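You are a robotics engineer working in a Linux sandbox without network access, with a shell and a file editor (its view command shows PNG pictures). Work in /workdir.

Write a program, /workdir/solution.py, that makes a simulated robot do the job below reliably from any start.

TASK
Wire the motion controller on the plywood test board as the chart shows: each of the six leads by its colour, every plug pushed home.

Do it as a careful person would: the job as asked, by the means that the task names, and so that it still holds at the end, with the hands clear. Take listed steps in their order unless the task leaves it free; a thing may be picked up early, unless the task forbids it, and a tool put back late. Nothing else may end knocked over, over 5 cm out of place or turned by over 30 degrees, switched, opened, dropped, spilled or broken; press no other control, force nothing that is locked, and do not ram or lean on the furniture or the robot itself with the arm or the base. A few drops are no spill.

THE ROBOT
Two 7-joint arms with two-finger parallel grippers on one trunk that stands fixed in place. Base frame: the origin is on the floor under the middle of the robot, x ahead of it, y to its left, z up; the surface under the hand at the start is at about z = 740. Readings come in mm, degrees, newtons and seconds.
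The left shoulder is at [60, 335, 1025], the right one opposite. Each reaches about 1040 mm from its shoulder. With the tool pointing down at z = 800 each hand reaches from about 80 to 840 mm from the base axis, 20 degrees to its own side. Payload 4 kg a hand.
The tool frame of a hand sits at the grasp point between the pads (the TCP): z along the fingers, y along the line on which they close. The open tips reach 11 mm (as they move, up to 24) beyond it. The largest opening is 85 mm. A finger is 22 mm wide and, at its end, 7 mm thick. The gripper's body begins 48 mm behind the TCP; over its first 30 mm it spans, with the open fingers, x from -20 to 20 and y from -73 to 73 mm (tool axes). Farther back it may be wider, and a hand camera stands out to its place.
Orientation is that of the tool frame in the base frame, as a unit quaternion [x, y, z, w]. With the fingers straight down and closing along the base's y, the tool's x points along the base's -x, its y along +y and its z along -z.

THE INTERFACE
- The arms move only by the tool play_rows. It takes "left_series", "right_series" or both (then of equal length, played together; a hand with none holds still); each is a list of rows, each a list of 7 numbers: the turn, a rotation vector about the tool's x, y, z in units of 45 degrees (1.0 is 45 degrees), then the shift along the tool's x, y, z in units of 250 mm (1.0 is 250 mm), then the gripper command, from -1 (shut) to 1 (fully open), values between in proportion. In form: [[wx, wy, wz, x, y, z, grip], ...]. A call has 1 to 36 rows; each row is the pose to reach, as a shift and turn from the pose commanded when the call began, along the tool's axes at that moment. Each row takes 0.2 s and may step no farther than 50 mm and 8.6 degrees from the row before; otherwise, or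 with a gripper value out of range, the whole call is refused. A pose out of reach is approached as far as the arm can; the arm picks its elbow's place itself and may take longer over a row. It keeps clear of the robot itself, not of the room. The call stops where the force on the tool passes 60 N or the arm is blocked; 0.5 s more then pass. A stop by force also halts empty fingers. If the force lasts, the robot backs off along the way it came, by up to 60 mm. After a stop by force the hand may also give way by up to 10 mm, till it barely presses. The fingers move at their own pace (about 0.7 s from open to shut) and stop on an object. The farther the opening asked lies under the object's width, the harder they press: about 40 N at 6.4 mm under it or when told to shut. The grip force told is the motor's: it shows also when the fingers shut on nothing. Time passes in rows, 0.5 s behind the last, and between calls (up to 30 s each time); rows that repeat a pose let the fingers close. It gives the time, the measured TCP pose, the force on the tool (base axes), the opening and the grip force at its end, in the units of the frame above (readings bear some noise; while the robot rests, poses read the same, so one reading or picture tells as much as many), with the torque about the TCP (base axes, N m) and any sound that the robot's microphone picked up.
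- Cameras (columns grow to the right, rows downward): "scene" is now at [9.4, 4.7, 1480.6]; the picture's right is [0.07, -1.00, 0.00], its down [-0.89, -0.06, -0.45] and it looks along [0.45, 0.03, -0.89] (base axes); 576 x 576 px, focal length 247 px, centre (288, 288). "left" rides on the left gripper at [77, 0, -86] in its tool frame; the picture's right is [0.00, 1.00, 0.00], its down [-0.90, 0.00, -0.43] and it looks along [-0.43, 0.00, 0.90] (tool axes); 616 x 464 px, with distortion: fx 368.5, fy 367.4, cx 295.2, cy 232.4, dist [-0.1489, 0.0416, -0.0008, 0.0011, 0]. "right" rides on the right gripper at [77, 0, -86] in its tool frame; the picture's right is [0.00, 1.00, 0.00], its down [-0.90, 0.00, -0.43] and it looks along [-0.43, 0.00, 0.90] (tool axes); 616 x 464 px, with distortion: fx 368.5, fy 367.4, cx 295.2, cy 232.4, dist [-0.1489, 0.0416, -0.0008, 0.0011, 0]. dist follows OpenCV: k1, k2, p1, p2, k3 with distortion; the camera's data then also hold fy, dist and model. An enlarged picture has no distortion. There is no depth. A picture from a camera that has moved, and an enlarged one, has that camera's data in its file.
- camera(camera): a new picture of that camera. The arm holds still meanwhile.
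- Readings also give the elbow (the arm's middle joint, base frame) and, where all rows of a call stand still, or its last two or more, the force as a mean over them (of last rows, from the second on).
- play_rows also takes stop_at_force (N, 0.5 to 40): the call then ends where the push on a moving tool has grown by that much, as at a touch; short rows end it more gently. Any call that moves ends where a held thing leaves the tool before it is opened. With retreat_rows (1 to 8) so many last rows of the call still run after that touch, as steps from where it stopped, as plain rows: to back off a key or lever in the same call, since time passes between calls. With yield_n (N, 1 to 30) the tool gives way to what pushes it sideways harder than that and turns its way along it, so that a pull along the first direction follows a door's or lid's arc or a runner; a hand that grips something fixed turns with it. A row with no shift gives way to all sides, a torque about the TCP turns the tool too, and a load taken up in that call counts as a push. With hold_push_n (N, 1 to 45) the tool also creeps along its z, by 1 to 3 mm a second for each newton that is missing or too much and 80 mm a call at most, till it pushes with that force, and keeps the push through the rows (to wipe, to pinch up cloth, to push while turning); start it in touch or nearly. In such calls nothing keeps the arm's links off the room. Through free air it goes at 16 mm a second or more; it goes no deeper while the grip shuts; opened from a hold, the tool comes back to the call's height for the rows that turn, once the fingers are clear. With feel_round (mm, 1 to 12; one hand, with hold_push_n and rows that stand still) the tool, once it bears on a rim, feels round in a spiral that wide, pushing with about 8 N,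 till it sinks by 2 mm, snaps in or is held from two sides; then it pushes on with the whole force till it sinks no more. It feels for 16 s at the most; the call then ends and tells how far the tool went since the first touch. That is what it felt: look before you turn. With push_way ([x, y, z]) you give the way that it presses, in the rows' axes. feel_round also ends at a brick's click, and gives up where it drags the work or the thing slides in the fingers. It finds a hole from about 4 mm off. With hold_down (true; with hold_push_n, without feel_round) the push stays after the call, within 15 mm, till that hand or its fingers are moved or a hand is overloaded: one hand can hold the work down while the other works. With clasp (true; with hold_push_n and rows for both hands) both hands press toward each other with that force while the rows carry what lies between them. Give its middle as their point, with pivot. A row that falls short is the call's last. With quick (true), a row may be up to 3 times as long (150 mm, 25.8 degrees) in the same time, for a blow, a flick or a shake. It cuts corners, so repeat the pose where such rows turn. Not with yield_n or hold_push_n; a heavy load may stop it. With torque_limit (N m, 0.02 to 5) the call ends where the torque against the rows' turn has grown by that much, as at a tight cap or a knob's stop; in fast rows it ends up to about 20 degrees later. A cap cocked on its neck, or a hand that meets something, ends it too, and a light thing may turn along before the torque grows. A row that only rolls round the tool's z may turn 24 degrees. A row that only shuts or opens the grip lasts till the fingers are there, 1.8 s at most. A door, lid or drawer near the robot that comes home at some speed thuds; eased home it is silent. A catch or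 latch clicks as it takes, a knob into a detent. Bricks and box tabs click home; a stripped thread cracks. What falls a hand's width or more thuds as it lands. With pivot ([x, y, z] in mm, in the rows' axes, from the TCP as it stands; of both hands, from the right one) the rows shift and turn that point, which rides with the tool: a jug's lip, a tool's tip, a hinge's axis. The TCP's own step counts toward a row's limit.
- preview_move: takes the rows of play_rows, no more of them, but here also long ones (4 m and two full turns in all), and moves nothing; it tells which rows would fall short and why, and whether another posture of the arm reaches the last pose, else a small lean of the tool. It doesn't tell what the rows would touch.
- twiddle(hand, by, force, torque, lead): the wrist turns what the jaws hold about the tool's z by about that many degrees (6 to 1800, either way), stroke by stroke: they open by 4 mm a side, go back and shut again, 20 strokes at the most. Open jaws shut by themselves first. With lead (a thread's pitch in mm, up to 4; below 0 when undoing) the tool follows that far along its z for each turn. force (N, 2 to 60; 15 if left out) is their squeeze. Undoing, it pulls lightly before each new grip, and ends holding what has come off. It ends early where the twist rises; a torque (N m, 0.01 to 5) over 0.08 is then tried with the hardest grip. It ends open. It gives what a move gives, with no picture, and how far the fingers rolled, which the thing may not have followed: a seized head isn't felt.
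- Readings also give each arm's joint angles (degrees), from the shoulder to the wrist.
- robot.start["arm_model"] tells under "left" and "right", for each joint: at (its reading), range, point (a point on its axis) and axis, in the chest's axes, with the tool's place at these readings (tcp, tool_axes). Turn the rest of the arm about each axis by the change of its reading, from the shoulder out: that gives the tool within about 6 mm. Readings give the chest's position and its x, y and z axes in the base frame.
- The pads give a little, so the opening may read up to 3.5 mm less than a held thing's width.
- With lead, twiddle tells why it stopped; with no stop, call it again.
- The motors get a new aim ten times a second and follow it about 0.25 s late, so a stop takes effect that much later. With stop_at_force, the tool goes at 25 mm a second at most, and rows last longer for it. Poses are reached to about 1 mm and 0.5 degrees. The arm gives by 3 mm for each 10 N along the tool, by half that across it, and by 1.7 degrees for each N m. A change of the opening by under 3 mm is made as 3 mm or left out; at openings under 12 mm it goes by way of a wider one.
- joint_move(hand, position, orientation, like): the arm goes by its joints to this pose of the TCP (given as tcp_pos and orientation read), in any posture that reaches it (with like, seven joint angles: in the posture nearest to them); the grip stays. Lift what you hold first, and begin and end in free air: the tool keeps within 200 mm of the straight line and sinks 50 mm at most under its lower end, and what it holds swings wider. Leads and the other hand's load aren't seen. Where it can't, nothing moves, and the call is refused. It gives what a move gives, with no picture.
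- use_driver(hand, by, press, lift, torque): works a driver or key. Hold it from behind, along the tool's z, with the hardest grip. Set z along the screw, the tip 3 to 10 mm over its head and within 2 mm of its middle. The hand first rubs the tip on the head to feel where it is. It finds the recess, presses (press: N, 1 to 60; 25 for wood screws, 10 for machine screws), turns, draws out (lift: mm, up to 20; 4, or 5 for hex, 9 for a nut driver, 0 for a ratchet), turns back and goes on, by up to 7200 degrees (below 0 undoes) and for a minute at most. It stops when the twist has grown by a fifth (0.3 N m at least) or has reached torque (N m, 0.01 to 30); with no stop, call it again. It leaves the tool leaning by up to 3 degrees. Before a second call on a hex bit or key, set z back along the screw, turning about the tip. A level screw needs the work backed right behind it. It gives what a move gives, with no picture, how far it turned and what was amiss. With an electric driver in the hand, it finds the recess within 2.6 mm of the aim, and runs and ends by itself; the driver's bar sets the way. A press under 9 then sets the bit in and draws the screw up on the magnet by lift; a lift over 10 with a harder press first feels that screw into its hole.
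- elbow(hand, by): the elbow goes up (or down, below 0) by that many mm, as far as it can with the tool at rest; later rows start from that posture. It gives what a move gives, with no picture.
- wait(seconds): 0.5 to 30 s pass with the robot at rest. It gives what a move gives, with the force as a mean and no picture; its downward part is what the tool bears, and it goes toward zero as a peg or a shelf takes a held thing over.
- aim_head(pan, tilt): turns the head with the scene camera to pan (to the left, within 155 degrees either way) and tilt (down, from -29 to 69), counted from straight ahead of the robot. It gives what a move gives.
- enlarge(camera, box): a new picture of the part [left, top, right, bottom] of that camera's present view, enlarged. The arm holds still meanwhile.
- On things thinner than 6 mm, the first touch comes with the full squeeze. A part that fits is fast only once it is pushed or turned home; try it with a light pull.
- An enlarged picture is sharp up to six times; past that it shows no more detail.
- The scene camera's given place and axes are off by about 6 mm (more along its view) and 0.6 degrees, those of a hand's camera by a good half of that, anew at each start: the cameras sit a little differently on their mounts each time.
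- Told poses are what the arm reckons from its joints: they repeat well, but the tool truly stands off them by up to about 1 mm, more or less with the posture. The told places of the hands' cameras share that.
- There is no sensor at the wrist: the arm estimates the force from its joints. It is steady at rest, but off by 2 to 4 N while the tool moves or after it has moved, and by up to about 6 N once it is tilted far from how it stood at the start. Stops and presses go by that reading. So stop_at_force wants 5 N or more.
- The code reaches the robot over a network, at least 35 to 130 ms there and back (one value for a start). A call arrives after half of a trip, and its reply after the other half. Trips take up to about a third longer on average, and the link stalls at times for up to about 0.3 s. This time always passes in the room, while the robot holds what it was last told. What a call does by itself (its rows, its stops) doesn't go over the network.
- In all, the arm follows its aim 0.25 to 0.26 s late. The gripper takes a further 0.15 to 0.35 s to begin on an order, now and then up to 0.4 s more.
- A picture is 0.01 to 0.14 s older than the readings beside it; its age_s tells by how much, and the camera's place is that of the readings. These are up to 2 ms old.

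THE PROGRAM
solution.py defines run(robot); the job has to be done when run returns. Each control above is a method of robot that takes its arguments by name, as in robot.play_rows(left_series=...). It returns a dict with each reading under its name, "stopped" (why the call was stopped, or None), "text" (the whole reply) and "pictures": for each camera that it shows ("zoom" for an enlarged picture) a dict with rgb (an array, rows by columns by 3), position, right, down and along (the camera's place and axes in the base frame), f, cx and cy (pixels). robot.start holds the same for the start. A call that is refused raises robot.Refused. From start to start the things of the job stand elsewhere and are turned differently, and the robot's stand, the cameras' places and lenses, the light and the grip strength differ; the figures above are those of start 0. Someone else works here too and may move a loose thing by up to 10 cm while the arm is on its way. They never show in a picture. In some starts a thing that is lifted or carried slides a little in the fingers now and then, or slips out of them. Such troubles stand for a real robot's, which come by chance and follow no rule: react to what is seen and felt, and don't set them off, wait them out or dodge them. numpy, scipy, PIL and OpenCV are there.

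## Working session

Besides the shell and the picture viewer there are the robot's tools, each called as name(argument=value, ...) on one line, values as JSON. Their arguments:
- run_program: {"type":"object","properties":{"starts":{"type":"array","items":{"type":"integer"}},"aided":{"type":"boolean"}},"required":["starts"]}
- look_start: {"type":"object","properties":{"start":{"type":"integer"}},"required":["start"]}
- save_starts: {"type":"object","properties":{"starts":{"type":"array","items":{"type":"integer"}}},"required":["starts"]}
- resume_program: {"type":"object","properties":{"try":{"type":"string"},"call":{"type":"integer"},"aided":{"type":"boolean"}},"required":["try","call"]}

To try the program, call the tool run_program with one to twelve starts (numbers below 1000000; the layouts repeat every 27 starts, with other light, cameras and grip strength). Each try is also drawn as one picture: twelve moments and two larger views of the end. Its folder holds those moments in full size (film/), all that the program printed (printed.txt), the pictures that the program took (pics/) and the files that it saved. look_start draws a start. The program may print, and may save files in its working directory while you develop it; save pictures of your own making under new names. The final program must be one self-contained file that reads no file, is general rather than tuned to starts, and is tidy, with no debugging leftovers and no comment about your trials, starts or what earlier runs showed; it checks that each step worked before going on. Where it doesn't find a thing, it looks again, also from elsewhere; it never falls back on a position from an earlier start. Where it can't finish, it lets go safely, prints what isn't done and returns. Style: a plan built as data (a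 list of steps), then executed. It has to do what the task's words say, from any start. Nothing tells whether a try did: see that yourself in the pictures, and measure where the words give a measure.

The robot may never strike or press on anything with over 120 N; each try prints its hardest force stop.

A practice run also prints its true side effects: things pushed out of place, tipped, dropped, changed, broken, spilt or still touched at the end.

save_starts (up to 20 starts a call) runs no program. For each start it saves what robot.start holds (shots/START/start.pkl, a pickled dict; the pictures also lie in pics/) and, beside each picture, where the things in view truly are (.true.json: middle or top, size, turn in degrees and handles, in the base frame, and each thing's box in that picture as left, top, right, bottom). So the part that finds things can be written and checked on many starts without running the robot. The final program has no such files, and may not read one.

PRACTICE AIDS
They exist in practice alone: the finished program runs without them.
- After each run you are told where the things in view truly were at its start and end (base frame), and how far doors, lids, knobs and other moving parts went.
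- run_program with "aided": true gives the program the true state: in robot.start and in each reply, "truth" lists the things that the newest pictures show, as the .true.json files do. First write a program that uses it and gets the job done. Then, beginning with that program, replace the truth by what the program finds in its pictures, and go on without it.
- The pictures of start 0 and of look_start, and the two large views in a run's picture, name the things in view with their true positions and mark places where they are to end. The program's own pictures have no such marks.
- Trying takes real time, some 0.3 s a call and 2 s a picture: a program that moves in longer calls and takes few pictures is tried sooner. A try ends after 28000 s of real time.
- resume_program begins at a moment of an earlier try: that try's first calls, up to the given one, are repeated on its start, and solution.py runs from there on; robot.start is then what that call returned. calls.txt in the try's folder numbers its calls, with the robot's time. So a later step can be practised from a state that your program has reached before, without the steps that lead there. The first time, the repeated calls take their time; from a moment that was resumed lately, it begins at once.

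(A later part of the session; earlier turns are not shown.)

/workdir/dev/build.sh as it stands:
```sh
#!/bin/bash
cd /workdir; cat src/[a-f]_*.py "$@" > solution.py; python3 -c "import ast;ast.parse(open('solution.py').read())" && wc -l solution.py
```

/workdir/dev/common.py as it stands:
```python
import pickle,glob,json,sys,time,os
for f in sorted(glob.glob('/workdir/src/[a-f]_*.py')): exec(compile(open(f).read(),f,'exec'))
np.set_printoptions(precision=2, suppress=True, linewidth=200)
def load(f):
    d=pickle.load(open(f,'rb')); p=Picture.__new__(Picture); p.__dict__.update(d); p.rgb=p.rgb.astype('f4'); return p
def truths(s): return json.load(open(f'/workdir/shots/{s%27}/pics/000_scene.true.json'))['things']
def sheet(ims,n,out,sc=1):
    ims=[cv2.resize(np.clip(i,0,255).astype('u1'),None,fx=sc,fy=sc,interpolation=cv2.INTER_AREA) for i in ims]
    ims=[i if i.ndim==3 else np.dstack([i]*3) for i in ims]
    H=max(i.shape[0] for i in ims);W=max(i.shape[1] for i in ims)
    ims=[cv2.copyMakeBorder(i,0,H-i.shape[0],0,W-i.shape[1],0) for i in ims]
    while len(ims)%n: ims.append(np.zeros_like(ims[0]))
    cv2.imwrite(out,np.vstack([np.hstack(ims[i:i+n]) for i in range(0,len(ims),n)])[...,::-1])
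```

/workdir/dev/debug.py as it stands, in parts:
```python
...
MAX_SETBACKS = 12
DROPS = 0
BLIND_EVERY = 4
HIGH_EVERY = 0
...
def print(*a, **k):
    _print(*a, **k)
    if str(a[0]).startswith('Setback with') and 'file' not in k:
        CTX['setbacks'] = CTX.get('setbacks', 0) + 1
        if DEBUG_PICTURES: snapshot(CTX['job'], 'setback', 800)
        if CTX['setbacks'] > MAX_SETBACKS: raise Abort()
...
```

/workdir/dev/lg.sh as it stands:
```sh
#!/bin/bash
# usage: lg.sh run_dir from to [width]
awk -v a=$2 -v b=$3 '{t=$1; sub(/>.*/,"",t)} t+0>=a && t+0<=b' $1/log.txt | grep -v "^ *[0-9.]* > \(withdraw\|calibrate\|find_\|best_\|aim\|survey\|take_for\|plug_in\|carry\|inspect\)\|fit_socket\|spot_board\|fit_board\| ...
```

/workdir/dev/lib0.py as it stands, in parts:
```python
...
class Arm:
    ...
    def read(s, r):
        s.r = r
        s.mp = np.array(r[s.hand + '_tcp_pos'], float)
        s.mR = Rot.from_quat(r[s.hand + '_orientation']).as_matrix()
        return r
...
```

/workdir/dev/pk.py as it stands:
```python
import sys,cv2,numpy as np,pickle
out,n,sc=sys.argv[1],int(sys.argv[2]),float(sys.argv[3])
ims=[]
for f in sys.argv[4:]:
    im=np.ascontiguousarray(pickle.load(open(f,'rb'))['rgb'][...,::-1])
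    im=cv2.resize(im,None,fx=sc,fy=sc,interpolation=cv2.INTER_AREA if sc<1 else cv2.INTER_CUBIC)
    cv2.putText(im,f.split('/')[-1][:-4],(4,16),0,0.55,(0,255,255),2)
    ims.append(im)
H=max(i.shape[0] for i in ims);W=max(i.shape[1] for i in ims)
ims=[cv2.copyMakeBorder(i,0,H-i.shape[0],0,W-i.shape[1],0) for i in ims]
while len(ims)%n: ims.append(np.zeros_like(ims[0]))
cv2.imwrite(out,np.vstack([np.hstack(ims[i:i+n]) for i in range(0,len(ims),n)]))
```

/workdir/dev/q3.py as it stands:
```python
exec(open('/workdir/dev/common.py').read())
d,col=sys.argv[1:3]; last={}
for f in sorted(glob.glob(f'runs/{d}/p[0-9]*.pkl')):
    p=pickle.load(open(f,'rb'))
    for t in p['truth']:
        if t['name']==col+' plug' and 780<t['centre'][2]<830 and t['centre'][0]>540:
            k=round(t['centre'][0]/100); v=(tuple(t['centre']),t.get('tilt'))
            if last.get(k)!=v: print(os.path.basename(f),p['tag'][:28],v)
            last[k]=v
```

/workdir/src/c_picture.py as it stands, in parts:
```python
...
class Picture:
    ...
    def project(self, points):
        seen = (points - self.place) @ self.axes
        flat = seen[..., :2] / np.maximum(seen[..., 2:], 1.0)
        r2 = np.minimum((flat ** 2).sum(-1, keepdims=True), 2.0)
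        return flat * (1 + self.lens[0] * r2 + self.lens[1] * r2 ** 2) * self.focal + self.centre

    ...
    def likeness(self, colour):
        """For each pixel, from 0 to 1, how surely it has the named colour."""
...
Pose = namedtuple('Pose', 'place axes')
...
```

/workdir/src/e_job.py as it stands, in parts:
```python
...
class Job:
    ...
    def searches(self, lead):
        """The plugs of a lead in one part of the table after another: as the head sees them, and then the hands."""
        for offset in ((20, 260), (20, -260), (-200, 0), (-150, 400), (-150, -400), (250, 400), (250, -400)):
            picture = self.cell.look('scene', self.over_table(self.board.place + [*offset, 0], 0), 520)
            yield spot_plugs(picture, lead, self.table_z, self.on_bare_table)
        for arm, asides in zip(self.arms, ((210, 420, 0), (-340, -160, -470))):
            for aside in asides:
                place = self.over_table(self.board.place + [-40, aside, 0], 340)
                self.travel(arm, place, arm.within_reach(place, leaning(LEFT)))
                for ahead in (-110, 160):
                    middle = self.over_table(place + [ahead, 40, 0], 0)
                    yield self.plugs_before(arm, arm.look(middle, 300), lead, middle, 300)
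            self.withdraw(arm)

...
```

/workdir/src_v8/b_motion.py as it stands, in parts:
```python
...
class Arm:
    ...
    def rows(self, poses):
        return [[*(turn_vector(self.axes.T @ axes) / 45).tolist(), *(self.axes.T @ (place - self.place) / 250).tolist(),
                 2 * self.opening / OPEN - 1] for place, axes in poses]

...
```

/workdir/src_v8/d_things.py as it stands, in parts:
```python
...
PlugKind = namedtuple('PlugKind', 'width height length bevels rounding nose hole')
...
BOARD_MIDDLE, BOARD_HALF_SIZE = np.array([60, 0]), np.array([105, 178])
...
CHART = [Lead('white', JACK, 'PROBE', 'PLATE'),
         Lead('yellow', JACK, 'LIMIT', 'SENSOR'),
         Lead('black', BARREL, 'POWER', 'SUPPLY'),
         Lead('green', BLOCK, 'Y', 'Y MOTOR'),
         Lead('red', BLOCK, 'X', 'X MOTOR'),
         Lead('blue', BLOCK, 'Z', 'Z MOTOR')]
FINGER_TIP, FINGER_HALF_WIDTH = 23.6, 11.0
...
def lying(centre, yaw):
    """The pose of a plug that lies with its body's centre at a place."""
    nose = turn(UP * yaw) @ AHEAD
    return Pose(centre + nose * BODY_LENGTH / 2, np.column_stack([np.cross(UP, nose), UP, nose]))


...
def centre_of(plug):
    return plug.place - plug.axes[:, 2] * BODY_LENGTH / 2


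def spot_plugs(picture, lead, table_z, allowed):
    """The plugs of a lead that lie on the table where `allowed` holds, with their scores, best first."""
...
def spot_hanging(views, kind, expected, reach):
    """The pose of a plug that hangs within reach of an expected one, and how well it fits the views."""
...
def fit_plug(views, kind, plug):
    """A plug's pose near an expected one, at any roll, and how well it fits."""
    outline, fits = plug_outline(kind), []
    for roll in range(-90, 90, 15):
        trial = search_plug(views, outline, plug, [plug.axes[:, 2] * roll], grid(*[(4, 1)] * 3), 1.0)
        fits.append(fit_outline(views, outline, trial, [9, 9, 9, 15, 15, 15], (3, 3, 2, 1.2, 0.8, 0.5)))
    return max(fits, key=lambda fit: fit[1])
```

```bash
cd /workdir; sed -i 's/(-340, -160, -470)/(-340, -160)/' src/e_job.py; cat > dev/q10.py <<'E'
exec(open('/workdir/dev/common.py').read())
part=int(sys.argv[1])
if part==0:
    J=pickle.load(open('out/lying.pkl','rb')); seen=set(); rows=[]
    for f,col,B,T,hand in J:
        if col!='yellow': continue
        s=int(f.split('start')[1].split('/')[0]); k=(s,col,f.split('_')[-1])
        if k in seen: continue
        seen.add(k); p=load(f); lead=[l for l in CHART if l.colour==col][0]
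        bare=lambda pts: ~np.all(np.abs(pts[...,:2]-B[:2]-BOARD_MIDDLE)<BOARD_HALF_SIZE,axis=-1)
        al=(lambda pts: bare(pts)&(p.project(pts)[...,1] < p.project(p.tool[0]+p.tool[1]@[12,0,FINGER_TIP])[1])&(np.linalg.norm((pts-p.tool[0])[...,:2],axis=-1)<160)) if hand else bare
        r=[(round(float(sc),2),round(min(np.linalg.norm((centre_of(q)+2.3*q.axes[:,2]-t['centre'])[:2]) for t in T))) for sc,q in spot_plugs(p,lead,B[2]-42,al)]
        rows.append((min([x[0] for x in r] or [0]),f[5:],r))
    print(len(rows))
    for x in sorted(rows)[:14]: print(x[1:])
    print('far',[x[1:] for x in rows if any(e>18 for _,e in x[2])])
else:
    out=[]
    for f in sorted(glob.glob('runs/034_*/f*_plug.pkl'))+sorted(glob.glob('runs/023_*/f*_plug.pkl')):
        d=pickle.load(open(f,'rb'))
        if d['colour']!='yellow': continue
        ps=[load(glob.glob(os.path.dirname(f)+f'/p{n:03d}*')[0]) for n in d['pics']]; views=[(p,p.likeness('yellow')) for p in ps]
        kind=PlugKind(*d['kind']); e=Pose(*d['expected'])
        r,q=spot_hanging(views,kind,e,*d['args']) if d['args'] else fit_plug(views,kind,e)
        o=Pose(*d['result']); out.append((np.linalg.norm(centre_of(r)-centre_of(o)),f[5:],bool(d['args']),round(d['q'],2),round(q,2),round(math.degrees(math.acos(min(1,r.axes[:,2]@o.axes[:,2]))),1)))
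    print(len(out),'mean q old/new',np.mean([x[3] for x in out]),np.mean([x[4] for x in out]))
    for x in sorted(out)[::-1][:10]: print(x)
E
(python3 dev/q10.py 0 > /tmp/o0 2>&1 & python3 dev/q10.py 1 > /tmp/o1 2>&1; wait); cat /tmp/o0 /tmp/o1
```

```text
80
('034_start109/p041_left.pkl', [])
('034_start134/p041_left.pkl', [])
('034_start137/p041_left.pkl', [])
('034_start158/p049_left.pkl', [])
('034_start176/p041_left.pkl', [])
('023_start40/p151_right.pkl', [(0.8, 1)])
('023_start40/p036_scene.pkl', [(0.89, 10), (0.85, 10)])
('015_start22/p006_left.pkl', [(0.89, 5), (0.86, 6)])
('018_start13/p037_left.pkl', [(0.93, 4), (0.87, 5)])
('018_start13/p036_scene.pkl', [(0.92, 9), (0.9, 8)])
('014_start5/p043_scene.pkl', [(0.93, 8), (0.91, 8)])
('015_start22/p005_scene.pkl', [(0.93, 9), (0.92, 9)])
('023_start31/p041_left.pkl', [(0.99, 5), (0.93, 5)])
('017_start4/p048_scene.pkl', [(0.94, 5), (0.94, 3)])
far []
152 mean q old/new 0.7840131578947368 0.789342105263158
(np.float64(53.46008154864147), '023_start40/f256_plug.pkl', True, 0.37, 0.38, 15.3)
(np.float64(42.95812391192805), '023_start40/f062_plug.pkl', True, 0.44, 0.36, 12.6)
(np.float64(12.97959594959078), '023_start40/f276_plug.pkl', True, 0.58, 0.6, 28.0)
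(np.float64(12.332144935836606), '023_start40/f269_plug.pkl', True, 0.57, 0.69, 24.3)
(np.float64(11.189922556896962), '023_start17/f067_plug.pkl', True, 0.5, 0.61, 19.0)
(np.float64(10.42330296740371), '023_start40/f066_plug.pkl', True, 0.04, 0.04, 0.3)
(np.float64(10.25427579931758), '023_start40/f112_plug.pkl', True, 0.52, 0.5, 6.1)
(np.float64(6.440333112339717), '023_start40/f174_plug.pkl', True, 0.61, 0.65, 86.0)
(np.float64(6.098365003321847), '023_start40/f133_plug.pkl', False, 0.39, 0.43, 28.7)
(np.float64(3.978132445857254), '023_start40/f130_plug.pkl', True, 0.59, 0.62, 7.7)
```

```bash
cd /workdir; cat dev/l2.sh; python3 dev/q3.py 034_start46 blue | tail -12; grep -n "SETBACK\|gather\|snap\|thud" runs/034_start46/log.txt | cut -c1-210 | tail -32
```

```text
#!/bin/bash
dev/lg.sh $1 $2 $3 ${4:-170} | grep -v "spot_plugs\|SNAP [hpt]\|> close_in\|> easiest\|> feel\|> gather\|< hand_over\|INHAND aimed" | sed 's/ F\[[^]]*\]//g; s/\(easiest_turn.*\) | l .*/\1/; s/\(close_in [A-Za-z]*\) | l .*/\1/; s/true centre off//'
p255_right.pkl aim right blue ((670.0, 121.0, 823.0), 0)
p256_right.pkl aim right blue ((561.0, -4.0, 821.0), 1)
p257_right.pkl aim right blue ((560.0, -3.0, 810.0), 1)
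p259_right.pkl aim right blue ((561.0, -5.0, 818.0), 4)
p260_right.pkl aim right blue ((555.0, -4.0, 807.0), 4)
p261_right.pkl inspect blue ((560.0, -4.0, 795.0), 0)
9:  47.8 > gather white
49: 158.3   SETBACK in carry_to_station stopped in row 11 (right hand): the held thing left the tool; the commanded pose is now the measured one | l [424 78 1061] w12.0 F[-1 -1 -2] q[35 1 16 113 -33 44 -119] | 
51: 158.3 > gather white
70: 230.1       ! play_rows {'hold_push_n': 20.0, 'feel_round': 5} ['the left tool went since the first touch: [-2.0, 1.9, -14.7]', 'heard: snap', 'stopped in row 3 (left hand): it sank and bears again, or is h
79: 255.6       ! play_rows {'hold_push_n': 20.0, 'feel_round': 5} ['the right tool went since the first touch: [-1.0, 0.3, -10.0]', 'heard: snap', 'stopped in row 3 (right hand): it sank and bears again, or is
84: 260.3 > gather yellow
130: 396.2       ! play_rows {'hold_push_n': 20.0, 'pivot': [6.45, 0.0, 32.0]} ['heard: snap']
140: 424.1       ! play_rows {'hold_push_n': 20.0, 'feel_round': 5} ['the right tool went since the first touch: [-0.8, 0.0, -9.8]', 'heard: snap', 'stopped in row 3 (right hand): it sank and bears again, or is
145: 428.8 > gather black
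198: 587.7       ! play_rows {'hold_push_n': 20.0, 'feel_round': 5} ['the left tool went since the first touch: [-0.2, 0.7, -7.5]', 'heard: snap', 'stopped in row 3 (left hand): it sank and bears again, or is h
206: 610.2       ! play_rows {'hold_push_n': 20.0, 'feel_round': 5} ['the right tool went since the first touch: [-0.5, -0.2, -7.6]', 'heard: snap', 'stopped in row 3 (right hand): it sank and bears again, or i
211: 614.7 > gather green
264: 803.3       ! play_rows {'hold_push_n': 20.0, 'feel_round': 5} ['the left tool went since the first touch: [0.0, 1.1, -9.6]', 'heard: snap', 'stopped in row 3 (left hand): it sank and bears again, or is he
274: 834.2       ! play_rows {'hold_push_n': 20.0, 'pivot': [6.45, 0.0, 32.0]} ['heard: snap']
280: 841.6 > gather red
327:1025.7   SETBACK in close_in stopped in row 2 (right hand): the arm was blocked (arm near the robot's body); the commanded pose is now the measured one | l [410 34 1103] w13.9 F[-1 0 -1] q[35 14 3 81 -12 78
329:1025.7 > gather red
348:1092.4       ! play_rows {'hold_push_n': 20.0, 'feel_round': 5} ['the left tool went since the first touch: [0.3, 0.9, -9.6]', 'heard: snap', 'stopped in row 3 (left hand): it sank and bears again, or is he
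357:1114.9       ! play_rows {'hold_push_n': 20.0, 'feel_round': 5} ['the right tool went since the first touch: [-0.5, -0.1, -9.7]', 'heard: snap', 'stopped in row 3 (right hand): it sank and bears again, or i
362:1119.5 > gather blue
406:1258.7       ! play_rows {} ['heard: thud', 'stopped in row 4 (right hand): the held thing left the tool; the commanded pose is now the measured one']
407:1258.7   SETBACK in carry_to_station stopped in row 4 (right hand): the held thing left the tool; the commanded pose is now the measured one | l [444 96 973] w13.9 F[-3 2 -2] q[18 20 12 109 -48 58 -68] | r 
409:1258.7 > gather blue
430:1339.3       ! play_rows {'hold_push_n': 20.0, 'feel_round': 5} ['the left tool went since the first touch: [0.3, 1.3, -9.9]', 'heard: snap', 'stopped in row 3 (left hand): it sank and bears again, or is he
449:1402.4       ! play_rows {'hold_push_n': 20.0, 'feel_round': 5} ['the right tool went since the first touch: [3.4, -0.9, -12.7]', 'heard: snap', 'stopped in row 3 (right hand): it sank and bears again, or i
```

```bash
cd /workdir; sed -n '310,328p;420,456p' runs/034_start46/log.txt | cut -c1-330
```

```text
 921.4 > hand_over right left
 935.3     SNAP handed pic174
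 935.3   < hand_over None | l [410 34 1103] w13.9 F[-1 1 -1] q[35 14 3 81 -12 78 -120] | r [409 -157 992] w49.9 F[-1 0 -1] q[8 12 6 112 -36 60 -72]
 935.3 > take_low left right red
 958.8     moved px 10640 pic176
 965.8     moved px 178 pic178
 972.8     moved px 600 pic180
 979.9     moved px 16806 pic182
 986.9     moved px 9130 pic184
 993.9     moved px 4585 pic186
1000.9     moved px 8727 pic188
1008.0     moved px 17880 pic190
1015.0     moved px 9 pic192
1016.4     spot_hanging [192, 193] q 0.93 d [  3.4   3.6 -10.7] tilt [-2.  -3.1] 4 yaw 175 ERR [ 0.3 -2.  -2.2] yaw 83.0 tilt 3
1021.8     fit_plug [194, 195] q 0.96 d [ 0.9  0.5 -0.2] tilt [-2.3 -1.8] 3 yaw 173 ERR [ 1.4 -1.5 -2.4] yaw 83.0 tilt 3
1021.8 > close_in right red
1025.7       ! play_rows {} ["stopped in row 2 (right hand): the arm was blocked (arm near the robot's body); the commanded pose is now the measured one"]
1025.7   SETBACK in close_in stopped in row 2 (right hand): the arm was blocked (arm near the robot's body); the commanded pose is now the measured one | l [410 34 1103] w13.9 F[-1 0 -1] q[35 14 3 81 -12 78 -120] | r [370 -16 845] w85.2 F[-2 -1 -2] q[-86 -39 -140 120 36 20 76]
1025.7     SNAP setback pic196
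1313.1 > take_for_pushing right blue
1315.2     INHAND taken right blue pic251 w 15.1 true centre off (plug axes) [ 0.2 -0.3  0. ] lean 35 yaw 99.0 tilt 4
1315.2   < take_for_pushing True | l [413 35 1113] w13.9 F[0 0 -1] q[39 14 9 79 -14 80 -119] | r [398 -22 819] w15.1 F[-3 0 1] q[-99 -38 -141 131 11 -11 122]
1315.2   < close_in True | l [413 35 1113] w13.9 F[0 0 -1] q[39 14 9 79 -14 80 -119] | r [398 -22 819] w15.1 F[-3 0 1] q[-99 -38 -141 131 11 -11 122]
1315.2 > carry_to_station blue
1328.3 > plug_in blue left
1328.3 > aim left blue
1330.1     fit_socket [pic252] [670.6 116.4 809.8] d [-0.  -2.5  0. ] q 0.81
1332.1     fit_socket [pic252 pic253] [670.3 119.7 812.9] d [-0.3  3.3  3.1] q 0.69
1335.1     INHAND aimed left blue pic254 w 13.9 true centre off (plug axes) [ 0.5 -0.2  0.3] lean 35 yaw -90.0 tilt 1
1339.3       ! play_rows {'hold_push_n': 20.0, 'feel_round': 5} ['the left tool went since the first touch: [0.3, 1.3, -9.9]', 'heard: snap', 'stopped in row 3 (left hand): it sank and bears again, or is held from two sides; the commanded pose is now the measured one']
1342.7   < plug_in None | l [671 206 938] w30.0 F[-1 -1 -2] q[-1 50 11 61 -45 81 -69] | r [485 19 939] w14.8 F[-1 0 0] q[-96 -34 -132 103 -2 27 135]
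1342.7 > carry_to_controller blue
1342.7 > withdraw left
1350.3 > plug_in blue right
1350.3 > aim right blue
1352.5     fit_socket [pic255] [561.6  -4.4 779.8] d [1.2 1.5 0. ] q 1.00
1354.5     fit_socket [pic255 pic256] [560.5  -4.4 780.9] d [-1.1  0.   1. ] q 0.96
1357.7     INHAND aimed right blue pic257 w 15.1 true centre off (plug axes) [0.8 0.3 0.4] lean 35 yaw 90.0 tilt 1
1363.5       ! play_rows {'hold_push_n': 20.0, 'feel_round': 5} ['the right tool went since the first touch: [-2.0, -0.1, -7.3]', 'stopped in row 3 (right hand): it sank and bears again, or is held from two sides; the commanded pose is now the measured one']
1371.1       ! play_rows {'hold_push_n': 20.0, 'pivot': [6.45, 0.0, 32.0]} []
1373.3       ! play_rows {'hold_push_n': 2} []
1380.9       ! play_rows {'hold_push_n': 20.0, 'pivot': [6.45, 0.0, 32.0]} []
1383.2       ! play_rows {'hold_push_n': 2} []
1383.2 > unplug right
1386.4 > aim right blue
1388.2     fit_socket [pic258] [561.7  -4.5 779.8] d [1.3 1.5 0. ] q 0.81
1390.2     fit_socket [pic258 pic259] [560.6  -4.5 780.9] d [-1.2 -0.   1.1] q 0.81
1393.7     INHAND aimed right blue pic260 w 15.1 true centre off (plug axes) [0.3 0.3 0.1] lean 35 yaw 90.0 tilt 4
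1402.4       ! play_rows {'hold_push_n': 20.0, 'feel_round': 5} ['the right tool went since the first touch: [3.4, -0.9, -12.7]', 'heard: snap', 'stopped in row 3 (right hand): it sank and bears again, or is held from two sides; the commanded pose is now the measured one']
1405.8   < plug_in None | l [480 420 1060] w30.0 F[-2 0 -1] q[-18 17 -9 84 3 79 -80] | r [473 -6 907] w30.0 F[-2 0 -1] q[-94 -36 -131 113 5 15 127]
1405.8 > inspect blue
1407.3     fit_socket [pic261] [558.4  -5.7 779.8] d [-2.1  0.3  0. ] q 0.50
1407.3     fit_socket [pic262] [667.2 118.8 809.8] d [-3.4 -0.1 -0. ] q 0.42
1407.3 > inspect blue
1407.3 > inspect red
1408.5     fit_socket [pic263] [558.1  78.3 779.8] d [-2.5  0.3 -0. ] q 0.46
```

```bash
cd /workdir; cp -r src src_v9; sed -i 's/^DROPS = 0/DROPS = 2/; s/^BLIND_EVERY = 4/BLIND_EVERY = 3/' dev/debug.py; timeout 500 python3 dev/fake.py 0.02 3 11 2>&1 | tail -8; dev/build.sh dev/debug.py
```

```text
Setback with the white lead from PROBE to PLATE: the lead has slipped from the left hand.
start 3 sim time 1536 margin 3 ('left', 6, array([ 590.,  250., 1170.])) [] {} {'show/take_low': 130, 'views/show': 140, 'hand_over/take_other_end': 140, 'withdraw/turn_round': 153, 'lift/gather': 116} {'hang': 20, 'low': 22, 'high': 5} cpu 11
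Setback with the white lead from PROBE to PLATE: the lead has slipped from the left hand.
Setback with the black lead from POWER to SUPPLY: the lead has slipped from the left hand.
Setback with the green lead from Y to Y MOTOR: the lead has slipped from the left hand.
Setback with the red lead from X to X MOTOR: the lead has slipped from the left hand.
Setback with the red lead from X to X MOTOR: the lead has slipped from the right hand.
start 11 sim time 1277 margin 2 ('left', 6, array([ 469.,  120., 1225.])) [] {('left', 6, 'take_high'): (12, 2)} {'rise/withdraw': 163, 'withdraw/take_high': 163} {'hang': 14, 'low': 16, 'high': 6} cpu 10
1725 solution.py
```

run_program(starts=[109,141,184,153,126,135,107,161], aided=true)

```text
start 109: the program ran to its end; ended at 1220 s after 714 calls; force stops 0; side effects: none; picture: runs/035_start109/film.png
truly, at the start (base frame, mm): red lead middle [669.0, -305.0, 743.0]; red plug middle [664.0, -200.0, 747.0], turned -95.0 degrees; red plug middle [703.0, -206.0, 747.0], turned -88.0 degrees; green lead middle [729.0, 387.0, 743.0]; green plug middle [742.0, 283.0, 747.0], turned -66.0 degrees; green plug middle [780.0, 296.0, 747.0], turned -64.0 degrees; blue lead middle [540.0, -296.0, 743.0]; blue plug middle [472.0, -216.0, 747.0], turned -57.0 degrees; blue plug middle [507.0, -196.0, 747.0], turned -50.0 degrees; yellow lead middle [491.0, 342.0, 743.0]; yellow plug middle [527.0, 243.0, 746.0], turned -55.0 degrees; yellow plug middle [562.0, 264.0, 746.0], turned -45.0 degrees; white lead middle [738.0, -362.0, 743.0]; white plug middle [744.0, -257.0, 746.0], turned -103.0 degrees; white plug middle [782.0, -267.0, 746.0], turned -88.0 degrees; black lead middle [655.0, 385.0, 743.0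]
truly, at the end (base frame, mm): red lead middle [674.0, 72.0, 837.0]; red plug middle [610.0, 130.0, 793.0], turned 90.0 degrees; red plug middle [720.0, 113.0, 823.0], turned -91.0 degrees; green lead middle [666.0, 77.0, 891.0]; green plug middle [720.0, 55.0, 823.0], turned 89.0 degrees; green plug middle [610.0, 88.0, 793.0], turned -91.0 degrees; blue lead middle [703.0, 73.0, 844.0]; blue plug middle [610.0, 46.0, 793.0], turned 90.0 degrees; blue plug middle [720.0, 171.0, 823.0], turned -90.0 degrees; yellow lead middle [692.0, 20.0, 818.0]; yellow plug middle [718.0, -67.0, 791.0], turned 119.0 degrees; yellow plug middle [610.0, 4.0, 793.0], turned -92.0 degrees; white lead middle [659.0, -116.0, 798.0]; white plug middle [610.0, -38.0, 793.0], turned 90.0 degrees; white plug middle [714.0, -123.0, 785.0], turned -61.0 degrees; black lead middle [684.0, -54.0, 880.0]
Setback with the blue lead from Z to Z MOTOR: test drop.

start 141: the program ran to its end; ended at 2554 s after 1394 calls; force stops 0; side effects: none; picture: runs/035_start141/film.png
truly, at the start (base frame, mm): red lead middle [607.0, -365.0, 743.0]; red plug middle [592.0, -261.0, 747.0], turned -89.0 degrees; red plug middle [632.0, -263.0, 747.0], turned -83.0 degrees; green lead middle [733.0, 419.0, 743.0]; green plug middle [679.0, 330.0, 747.0], turned -105.0 degrees; green plug middle [716.0, 316.0, 747.0], turned -103.0 degrees; blue lead middle [528.0, -297.0, 743.0]; blue plug middle [454.0, -223.0, 747.0], turned -52.0 degrees; blue plug middle [487.0, -200.0, 747.0], turned -46.0 degrees; yellow lead middle [411.0, 310.0, 743.0]; yellow plug middle [446.0, 210.0, 746.0], turned -55.0 degrees; yellow plug middle [481.0, 230.0, 746.0], turned -46.0 degrees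; white lead middle [733.0, -354.0, 743.0]; white plug middle [707.0, -253.0, 746.0], turned -86.0 degrees; white plug middle [747.0, -251.0, 746.0], turned -70.0 degrees; black lead middle [641.0, 362.0, 743.0]
truly, at the end (base frame, mm): red lead middle [629.0, 74.0, 828.0]; red plug middle [560.0, 130.0, 793.0], turned 90.0 degrees; red plug middle [670.0, 113.0, 823.0], turned -90.0 degrees; green lead middle [613.0, 85.0, 889.0]; green plug middle [670.0, 55.0, 823.0], turned 90.0 degrees; green plug middle [560.0, 88.0, 793.0], turned -90.0 degrees; blue lead middle [654.0, 75.0, 846.0]; blue plug middle [560.0, 46.0, 793.0], turned 89.0 degrees; blue plug middle [670.0, 171.0, 823.0], turned -90.0 degrees; yellow lead middle [579.0, -30.0, 800.0]; yellow plug middle [560.0, 4.0, 793.0], turned -90.0 degrees; yellow plug middle [668.0, -67.0, 791.0], turned 118.0 degrees; white lead middle [625.0, -39.0, 808.0]; white plug middle [664.0, -123.0, 785.0], turned -150.0 degrees; white plug middle [560.0, -38.0, 793.0], turned -1.0 degrees; black lead middle [614.0, -24.0, 805.0]
Setback with the white lead from PROBE to PLATE: test drop.
Setback with the white lead from PROBE to PLATE: the plug has slid in the right hand.
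Setback with the white lead from PROBE to PLATE: test drop.
Setback with the white lead from PROBE to PLATE: stopped in row 9 (left hand): the held thing left the tool; the commanded pose is now the measured one.
Setback with the black lead from POWER to SUPPLY: stopped in row 9 (right hand): the held thing left the tool; the commanded pose is now the measured one.
Setback with the black lead from POWER to SUPPLY: the left hand fell short of [620.  66. 914.].
Setback with the black lead from POWER to SUPPLY: stopped in row 10 (left hand): the arm was blocked; the commanded pose is now the measured one.
Setback with the black lead from POWER to SUPPLY: stopped in row 8 (left hand): the arm was blocked; the commanded pose is now the measured one.
Setback with the black lead from POWER to SUPPLY: the plug has slid in the right hand.
Setback with the blue lead from Z to Z MOTOR: joint_move was refused: it found no way there; nothing moved.
Setback with checking the leads: the white lead has come out again.

start 184: the program ran to its end; ended at 2444 s after 1397 calls; force stops 0; side effects: none; picture: runs/035_start184/film.png
truly, at the start (base frame, mm): red lead middle [656.0, -203.0, 744.0]; red plug middle [644.0, -101.0, 747.0], turned -20.0 degrees; red plug middle [675.0, -99.0, 747.0], turned -2.0 degrees; green lead middle [699.0, 470.0, 745.0]; green plug middle [730.0, 371.0, 747.0], turned -159.0 degrees; green plug middle [765.0, 389.0, 747.0], turned -115.0 degrees; blue lead middle [483.0, -124.0, 743.0]; blue plug middle [478.0, -19.0, 747.0], turned -95.0 degrees; blue plug middle [518.0, -25.0, 747.0], turned -88.0 degrees; yellow lead middle [550.0, 379.0, 743.0]; yellow plug middle [471.0, 310.0, 746.0], turned -124.0 degrees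; yellow plug middle [502.0, 285.0, 746.0], turned -114.0 degrees; white lead middle [709.0, -212.0, 744.0]; white plug middle [752.0, -113.0, 746.0], turned -124.0 degrees; white plug middle [766.0, -131.0, 746.0], turned 174.0 degrees; black lead middle [702.0, 494.0, 754.0]
truly, at the end (base frame, mm): red lead middle [684.0, 257.0, 824.0]; red plug middle [610.0, 230.0, 793.0], turned 90.0 degrees; red plug middle [720.0, 213.0, 823.0], turned -90.0 degrees; green lead middle [667.0, 207.0, 826.0]; green plug middle [610.0, 188.0, 793.0], turned -91.0 degrees; green plug middle [720.0, 155.0, 823.0], turned 90.0 degrees; blue lead middle [703.0, 177.0, 835.0]; blue plug middle [610.0, 146.0, 793.0], turned 89.0 degrees; blue plug middle [720.0, 271.0, 824.0], turned -90.0 degrees; yellow lead middle [693.0, 117.0, 815.0]; yellow plug middle [718.0, 33.0, 791.0], turned 120.0 degrees; yellow plug middle [610.0, 104.0, 793.0], turned -91.0 degrees; white lead middle [673.0, 34.0, 801.0]; white plug middle [610.0, 62.0, 793.0], turned -3.0 degrees; white plug middle [714.0, -23.0, 785.0], turned -61.0 degrees; black lead middle [648.0, 111.0, 821.0]
Setback with the white lead from PROBE to PLATE: stopped in row 4 (left hand): the held thing left the tool; the commanded pose is now the measured one.
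Setback with the green lead from Y to Y MOTOR: test drop.
Setback with the red lead from X to X MOTOR: test drop.
Setback with the blue lead from Z to Z MOTOR: stopped in row 9 (left hand): the held thing left the tool; the commanded pose is now the measured one.

start 153: the program ran to its end; ended at 2081 s after 1164 calls; force stops 0; side effects: none; picture: runs/035_start153/film.png
truly, at the start (base frame, mm): red lead middle [628.0, -285.0, 743.0]; red plug middle [644.0, -181.0, 747.0], turned -106.0 degrees; red plug middle [681.0, -195.0, 747.0], turned -99.0 degrees; green lead middle [776.0, 399.0, 743.0]; green plug middle [727.0, 306.0, 747.0], turned -101.0 degrees; green plug middle [765.0, 295.0, 747.0], turned -99.0 degrees; blue lead middle [495.0, -240.0, 743.0]; blue plug middle [462.0, -140.0, 747.0], turned -79.0 degrees; blue plug middle [502.0, -135.0, 747.0], turned -73.0 degrees; yellow lead middle [534.0, 405.0, 743.0]; yellow plug middle [464.0, 326.0, 746.0], turned -116.0 degrees; yellow plug middle [499.0, 305.0, 746.0], turned -107.0 degrees; white lead middle [696.0, -268.0, 743.0]; white plug middle [730.0, -168.0, 746.0], turned -119.0 degrees; white plug middle [765.0, -188.0, 746.0], turned -103.0 degrees; black lead middle [658.0, 438.0, 743.0]
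truly, at the end (base frame, mm): red lead middle [675.0, 120.0, 834.0]; red plug middle [610.0, 180.0, 793.0], turned 90.0 degrees; red plug middle [720.0, 163.0, 823.0], turned -89.0 degrees; green lead middle [665.0, 123.0, 889.0]; green plug middle [720.0, 105.0, 823.0], turned 90.0 degrees; green plug middle [610.0, 138.0, 793.0], turned -90.0 degrees; blue lead middle [631.0, 174.0, 874.0]; blue plug middle [720.0, 221.0, 823.0], turned -91.0 degrees; blue plug middle [610.0, 96.0, 793.0], turned 90.0 degrees; yellow lead middle [638.0, 1.0, 807.0]; yellow plug middle [718.0, -17.0, 791.0], turned -150.0 degrees; yellow plug middle [610.0, 54.0, 793.0], turned -1.0 degrees; white lead middle [659.0, -60.0, 797.0]; white plug middle [610.0, 12.0, 793.0], turned 90.0 degrees; white plug middle [714.0, -73.0, 785.0], turned -62.0 degrees; black lead middle [616.0, 35.0, 833.0]
Setback with the white lead from PROBE to PLATE: test drop.
Setback with the yellow lead from LIMIT to SENSOR: stopped in row 7 (left hand): the held thing left the tool; the commanded pose is now the measured one.
Setback with the yellow lead from LIMIT to SENSOR: test drop.
Setback with the yellow lead from LIMIT to SENSOR: stopped in row 6 (right hand): the held thing left the tool; the commanded pose is now the measured one.
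Setback with the yellow lead from LIMIT to SENSOR: stopped in row 6 (right hand): the held thing left the tool; the commanded pose is now the measured one.
Setback with the yellow lead from LIMIT to SENSOR: stopped in row 6 (left hand): the held thing left the tool; the commanded pose is now the measured one.
Setback with the black lead from POWER to SUPPLY: the plug has slid in the left hand.

start 126: the program ran to its end; ended at 1818 s after 1055 calls; force stops 0; side effects: none; picture: runs/035_start126/film.png
truly, at the start (base frame, mm): red lead middle [628.0, -285.0, 743.0]; red plug middle [644.0, -181.0, 747.0], turned -106.0 degrees; red plug middle [681.0, -195.0, 747.0], turned -99.0 degrees; green lead middle [776.0, 399.0, 743.0]; green plug middle [727.0, 306.0, 747.0], turned -101.0 degrees; green plug middle [765.0, 295.0, 747.0], turned -99.0 degrees; blue lead middle [495.0, -240.0, 743.0]; blue plug middle [462.0, -140.0, 747.0], turned -79.0 degrees; blue plug middle [502.0, -135.0, 747.0], turned -73.0 degrees; yellow lead middle [534.0, 405.0, 743.0]; yellow plug middle [464.0, 326.0, 746.0], turned -116.0 degrees; yellow plug middle [499.0, 305.0, 746.0], turned -107.0 degrees; white lead middle [696.0, -268.0, 743.0]; white plug middle [730.0, -168.0, 746.0], turned -119.0 degrees; white plug middle [765.0, -188.0, 746.0], turned -103.0 degrees; black lead middle [658.0, 438.0, 743.0]
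truly, at the end (base frame, mm): red lead middle [677.0, 124.0, 830.0]; red plug middle [610.0, 180.0, 793.0], turned 90.0 degrees; red plug middle [720.0, 163.0, 823.0], turned -90.0 degrees; green lead middle [667.0, 132.0, 888.0]; green plug middle [720.0, 105.0, 823.0], turned 89.0 degrees; green plug middle [610.0, 138.0, 793.0], turned -91.0 degrees; blue lead middle [703.0, 125.0, 843.0]; blue plug middle [610.0, 96.0, 793.0], turned 90.0 degrees; blue plug middle [720.0, 221.0, 823.0], turned -90.0 degrees; yellow lead middle [628.0, 44.0, 818.0]; yellow plug middle [610.0, 54.0, 793.0], turned -85.0 degrees; yellow plug middle [718.0, -17.0, 791.0], turned 28.0 degrees; white lead middle [659.0, -65.0, 796.0]; white plug middle [610.0, 12.0, 793.0], turned 89.0 degrees; white plug middle [714.0, -73.0, 785.0], turned -62.0 degrees; black lead middle [666.0, -6.0, 812.0]
Setback with the yellow lead from LIMIT to SENSOR: test drop.
Setback with the yellow lead from LIMIT to SENSOR: stopped in row 9 (left hand): the held thing left the tool; the commanded pose is now the measured one.
Setback with the black lead from POWER to SUPPLY: stopped in row 10 (right hand): the held thing left the tool; the commanded pose is now the measured one.
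Setback with the black lead from POWER to SUPPLY: test drop.
Setback with the red lead from X to X MOTOR: stopped in row 6 (right hand): the held thing left the tool; the commanded pose is now the measured one.

start 135: the program ran to its end; ended at 2675 s after 1311 calls; force stops 0; side effects: cw z plug in is still touched; picture: runs/035_start135/film.png
truly, at the start (base frame, mm): red lead middle [602.0, -369.0, 743.0]; red plug middle [575.0, -267.0, 747.0], turned -83.0 degrees; red plug middle [615.0, -264.0, 747.0], turned -76.0 degrees; green lead middle [656.0, 414.0, 743.0]; green plug middle [654.0, 309.0, 747.0], turned -74.0 degrees; green plug middle [694.0, 317.0, 747.0], turned -72.0 degrees; blue lead middle [420.0, -217.0, 743.0]; blue plug middle [440.0, -114.0, 747.0], turned -109.0 degrees; blue plug middle [477.0, -129.0, 747.0], turned -102.0 degrees; yellow lead middle [407.0, 255.0, 743.0]; yellow plug middle [439.0, 154.0, 746.0], turned -57.0 degrees; yellow plug middle [474.0, 173.0, 746.0], turned -48.0 degrees; white lead middle [687.0, -325.0, 743.0]; white plug middle [692.0, -220.0, 746.0], turned -103.0 degrees; white plug middle [731.0, -230.0, 746.0], turned -87.0 degrees; black lead middle [586.0, 416.0, 743.0]
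truly, at the end (base frame, mm): red lead middle [626.0, 69.0, 841.0]; red plug middle [560.0, 130.0, 793.0], turned 90.0 degrees; red plug middle [670.0, 114.0, 823.0], turned -90.0 degrees; green lead middle [620.0, 115.0, 881.0]; green plug middle [670.0, 55.0, 823.0], turned 90.0 degrees; green plug middle [560.0, 88.0, 793.0], turned -90.0 degrees; blue lead middle [608.0, 90.0, 921.0]; blue plug middle [497.0, 73.0, 921.0], turned 90.0 degrees; blue plug middle [670.0, 171.0, 823.0], turned -90.0 degrees; yellow lead middle [643.0, 19.0, 821.0]; yellow plug middle [668.0, -67.0, 791.0], turned 119.0 degrees; yellow plug middle [560.0, 4.0, 793.0], turned -96.0 degrees; white lead middle [647.0, -50.0, 816.0]; white plug middle [560.0, -38.0, 793.0], turned 88.0 degrees; white plug middle [664.0, -123.0, 785.0], turned 25.0 degrees; black lead middle [406.0, 106.0, 753.0]
Setback with the white lead from PROBE to PLATE: stopped in row 8 (right hand): the held thing left the tool; the commanded pose is now the measured one.
Setback with the white lead from PROBE to PLATE: test drop.
Setback with the black lead from POWER to SUPPLY: the black plug does not go into SUPPLY.
Setback with the black lead from POWER to SUPPLY: the black plug does not go into SUPPLY.
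Setback with the black lead from POWER to SUPPLY: stopped in row 9 (left hand): the held thing left the tool; the commanded pose is now the measured one.
Setback with the black lead from POWER to SUPPLY: test drop.
Setback with the black lead from POWER to SUPPLY: the black plug does not go into SUPPLY.
Setback with the black lead from POWER to SUPPLY: the black plug does not go into SUPPLY.
Setback with the black lead from POWER to SUPPLY: the black plug does not go into SUPPLY.
Setback with the black lead from POWER to SUPPLY: the black plug does not go into SUPPLY.
Setback with the green lead from Y to Y MOTOR: stopped in row 9 (right hand): the held thing left the tool; the commanded pose is now the measured one.
Setback with the red lead from X to X MOTOR: joint_move was refused: it found no way there; nothing moved.
Setback with the blue lead from Z to Z MOTOR: joint_move was refused: it found no way there; nothing moved.
ABORTED

start 107: the program ran to its end; ended at 1641 s after 954 calls; force stops 0; side effects: none; picture: runs/035_start107/film.png
truly, at the start (base frame, mm): red lead middle [624.0, -306.0, 743.0]; red plug middle [588.0, -209.0, 747.0], turned -71.0 degrees; red plug middle [627.0, -200.0, 747.0], turned -54.0 degrees; green lead middle [673.0, 416.0, 743.0]; green plug middle [672.0, 312.0, 747.0], turned -74.0 degrees; green plug middle [712.0, 319.0, 747.0], turned -71.0 degrees; blue lead middle [376.0, -304.0, 743.0]; blue plug middle [390.0, -200.0, 747.0], turned -105.0 degrees; blue plug middle [428.0, -212.0, 747.0], turned -98.0 degrees; yellow lead middle [482.0, 368.0, 743.0]; yellow plug middle [455.0, 267.0, 746.0], turned -90.0 degrees; yellow plug middle [495.0, 264.0, 746.0], turned -80.0 degrees;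 white lead middle [679.0, -386.0, 743.0]; white plug middle [654.0, -284.0, 746.0], turned -89.0 degrees; white plug middle [694.0, -282.0, 746.0], turned -71.0 degrees; black lead middle [573.0, 380.0, 743.0]
truly, at the end (base frame, mm): red lead middle [618.0, 69.0, 850.0]; red plug middle [560.0, 130.0, 793.0], turned 89.0 degrees; red plug middle [670.0, 113.0, 823.0], turned -90.0 degrees; green lead middle [618.0, 19.0, 849.0]; green plug middle [560.0, 88.0, 793.0], turned 89.0 degrees; green plug middle [670.0, 55.0, 823.0], turned -91.0 degrees; blue lead middle [631.0, 76.0, 831.0]; blue plug middle [560.0, 46.0, 793.0], turned 89.0 degrees; blue plug middle [670.0, 171.0, 823.0], turned -91.0 degrees; yellow lead middle [642.0, 19.0, 821.0]; yellow plug middle [668.0, -67.0, 791.0], turned 124.0 degrees; yellow plug middle [560.0, 4.0, 793.0], turned -91.0 degrees; white lead middle [632.0, -59.0, 819.0]; white plug middle [664.0, -123.0, 785.0], turned -62.0 degrees; white plug middle [560.0, -38.0, 793.0], turned 89.0 degrees; black lead middle [633.0, -51.0, 881.0]
Setback with the white lead from PROBE to PLATE: the fingers do not get round the white lead.
Setback with the green lead from Y to Y MOTOR: the green plug does not hang so that it can be taken.
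Setback with the green lead from Y to Y MOTOR: test drop.
Setback with the blue lead from Z to Z MOTOR: test drop.

start 161: the program ran to its end; ended at 1521 s after 854 calls; force stops 0; side effects: none; picture: runs/035_start161/film.png
truly, at the start (base frame, mm): red lead middle [624.0, -306.0, 743.0]; red plug middle [588.0, -209.0, 747.0], turned -71.0 degrees; red plug middle [627.0, -200.0, 747.0], turned -54.0 degrees; green lead middle [673.0, 416.0, 743.0]; green plug middle [672.0, 312.0, 747.0], turned -74.0 degrees; green plug middle [712.0, 319.0, 747.0], turned -71.0 degrees; blue lead middle [376.0, -304.0, 743.0]; blue plug middle [390.0, -200.0, 747.0], turned -105.0 degrees; blue plug middle [428.0, -212.0, 747.0], turned -98.0 degrees; yellow lead middle [482.0, 368.0, 743.0]; yellow plug middle [455.0, 267.0, 746.0], turned -90.0 degrees; yellow plug middle [495.0, 264.0, 746.0], turned -80.0 degrees; white lead middle [679.0, -386.0, 743.0]; white plug middle [654.0, -284.0, 746.0], turned -89.0 degrees; white plug middle [694.0, -282.0, 746.0], turned -71.0 degrees; black lead middle [573.0, 380.0, 743.0]
truly, at the end (base frame, mm): red lead middle [608.0, 156.0, 878.0]; red plug middle [670.0, 113.0, 823.0], turned -90.0 degrees; red plug middle [560.0, 130.0, 793.0], turned 91.0 degrees; green lead middle [614.0, 78.0, 894.0]; green plug middle [670.0, 55.0, 823.0], turned 90.0 degrees; green plug middle [560.0, 88.0, 793.0], turned -90.0 degrees; blue lead middle [652.0, 79.0, 830.0]; blue plug middle [560.0, 46.0, 793.0], turned 90.0 degrees; blue plug middle [670.0, 171.0, 823.0], turned -90.0 degrees; yellow lead middle [578.0, -35.0, 814.0]; yellow plug middle [560.0, 4.0, 793.0], turned -92.0 degrees; yellow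 plug middle [668.0, -67.0, 791.0], turned 119.0 degrees; white lead middle [631.0, -56.0, 821.0]; white plug middle [664.0, -123.0, 785.0], turned -62.0 degrees; white plug middle [560.0, -38.0, 793.0], turned 89.0 degrees; black lead middle [629.0, -44.0, 884.0]
Setback with the white lead from PROBE to PLATE: the fingers do not get round the white lead.
Setback with the white lead from PROBE to PLATE: stopped in row 10 (right hand): the held thing left the tool; the commanded pose is now the measured one.
Setback with the red lead from X to X MOTOR: test drop.
Setback with the blue lead from Z to Z MOTOR: stopped in row 9 (right hand): the held thing left the tool; the commanded pose is now the measured one.
```

```bash
cd /workdir; grep -n "aim left black" runs/035_start135/log.txt | head -3; n=$(grep -n "aim left black" runs/035_start135/log.txt | head -1 | cut -d: -f1); sed -n "$((n-8)),$((n+32))p" runs/035_start135/log.txt | cut -c1-260
```

```text
229: 691.7 > aim left black
240: 738.8 > aim left black
247: 773.8 > aim left black
 669.5     spot_hanging [120, 121] q 1.00 d [ -2.9  -5.2 -13.6] tilt [1.6 0.9] 2 yaw 91
 673.4     fit_plug [122, 123] q 0.90 d [-0.5  1.5  1.1] tilt [3.5 1.5] 4 yaw 88
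 673.4 > close_in left black
 676.0 > take_for_pushing left black
 678.2   < take_for_pushing True | l [408 34 808] w12.0 F[-1 1 0] q[-8 46 -39 118 -20 15 -90] | r [397 -22 1101] w13.2 F[-3 -1 0] q[42 23 -39 87 52 92 100]
 678.2   < close_in True | l [408 34 808] w12.0 F[-1 1 0] q[-8 46 -39 118 -20 15 -90] | r [397 -22 1101] w13.2 F[-3 -1 0] q[42 23 -39 87 52 92 100]
 678.2 > carry_to_station black
 691.7 > plug_in black left
 691.7 > aim left black
 693.5     fit_socket [pic126] [668.4 -13.9 789. ] d [ 3.4 -8.5 -0. ] q 0.29
 695.4     fit_socket [pic127] [667.2 -14.8 789. ] d [ 2.2 -9.4  0. ] q 0.25
 697.3     fit_socket [pic128] [673.2 -11.1 789. ] d [ 8.3 -5.7 -0. ] q 0.33
 699.3     fit_socket [pic129] [661.6  -1.9 789. ] d [-3.4  3.6 -0. ] q 0.17
 716.1       ! play_rows {'hold_push_n': 20.0, 'feel_round': 5} ['the left tool went since the first touch: [-1.6, 2.2, -4.1]', 'stopped in row 3 (left hand): it sank and bears again, or is held from two sides; the commanded pose is now the measured one']
 723.7       ! play_rows {'hold_push_n': 20.0, 'pivot': [6.45, 0.0, 32.0]} []
 725.8       ! play_rows {'hold_push_n': 2} []
 733.4       ! play_rows {'hold_push_n': 20.0, 'pivot': [6.45, 0.0, 32.0]} []
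 735.6       ! play_rows {'hold_push_n': 2} []
 735.6 > unplug left
 738.8 > aim left black
 740.5     fit_socket [pic131] [668.7 -13.5 789. ] d [ 3.7 -8.1  0. ] q 0.25
 742.5     fit_socket [pic132] [667.4 -14.6 789. ] d [ 2.4 -9.2 -0. ] q 0.25
 744.4     fit_socket [pic133] [656.8  -5.  789. ] d [-8.2  0.4  0. ] q 0.29
 746.3     fit_socket [pic134] [660.4 -13.4 789. ] d [-4.6 -8.   0. ] q 0.25
 768.7       ! play_rows {'hold_push_n': 20.0, 'feel_round': 5} ['the left tool went since the first touch: [5.4, -2.5, 0.0]']
 768.7 > unplug left
 773.8 > aim left black
 775.6     fit_socket [pic136] [671.1  -4.5 789. ] d [ 6.1  1.  -0. ] q 0.25
 777.5     fit_socket [pic137] [671.2  -4.8 789. ] d [ 6.2  0.6 -0. ] q 0.25
 779.4     fit_socket [pic138] [656.1  -6.5 789. ] d [-8.9 -1.1 -0. ] q 0.38
 781.4     fit_socket [pic139] [670.8  -4.  789. ] d [ 5.8  1.5 -0. ] q 0.25
 789.8       ! play_rows {'hold_push_n': 20.0, 'feel_round': 5} ['the left tool went since the first touch: [-2.2, 2.2, -7.1]', 'stopped in row 3 (left hand): it sank and bears again, or is held from two sides; the commanded pose is now the measured one']
 797.4       ! play_rows {'hold_push_n': 20.0, 'pivot': [6.45, 0.0, 32.0]} []
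 799.5       ! play_rows {'hold_push_n': 2} []
 807.1       ! play_rows {'hold_push_n': 20.0, 'pivot': [6.45, 0.0, 32.0]} []
 809.3       ! play_rows {'hold_push_n': 2} []
 809.3 > unplug left
 812.5   SETBACK in plug_in the black plug does not go into SUPPLY | l [659 4 859] w12.0 F[-1 0 0] q[5 48 -22 86 -27 22 -113] | r [479 -105 941] w12.8 F[-4 0 0] q[19 20 -30 121 70 37 78]
 812.5     SNAP setback pic141
 812.5 > gather black
 815.2 > carry_to_station black
```

```bash
cd /workdir; d=runs/035_start135; python3 dev/pk.py /tmp/a.png 4 0.65 $d/p126* $d/p127* $d/p128* $d/p130* $d/p141* $(ls $d/p*scene.pkl | awk -F/ '{n=substr($3,2,3)+0; if(n<126) print}' | tail -5 | head -3); grep -n "SNAP" $d/log.txt | head -24
```

```text
51: 145.9     SNAP handed pic30
64: 189.2     SNAP setback pic38
81: 241.5     SNAP setback pic46
137: 436.9     SNAP parked pic74
141: 436.9     SNAP parked pic76
159: 509.6     SNAP handed pic89
197: 589.4     SNAP parked pic105
201: 589.4     SNAP parked pic107
217: 658.2     SNAP handed pic118
259: 812.5     SNAP setback pic141
265: 829.5     SNAP handed pic142
305: 975.5     SNAP setback pic163
311: 992.5     SNAP handed pic164
324:1018.6     SNAP setback pic172
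357:1137.7     SNAP setback pic190
372:1189.1     SNAP parked pic191
384:1202.5     SNAP parked pic200
402:1290.1     SNAP handed pic214
446:1464.0     SNAP setback pic235
452:1481.3     SNAP handed pic236
492:1650.4     SNAP setback pic253
498:1667.8     SNAP handed pic254
538:1831.6     SNAP setback pic271
544:1848.8     SNAP handed pic272
```

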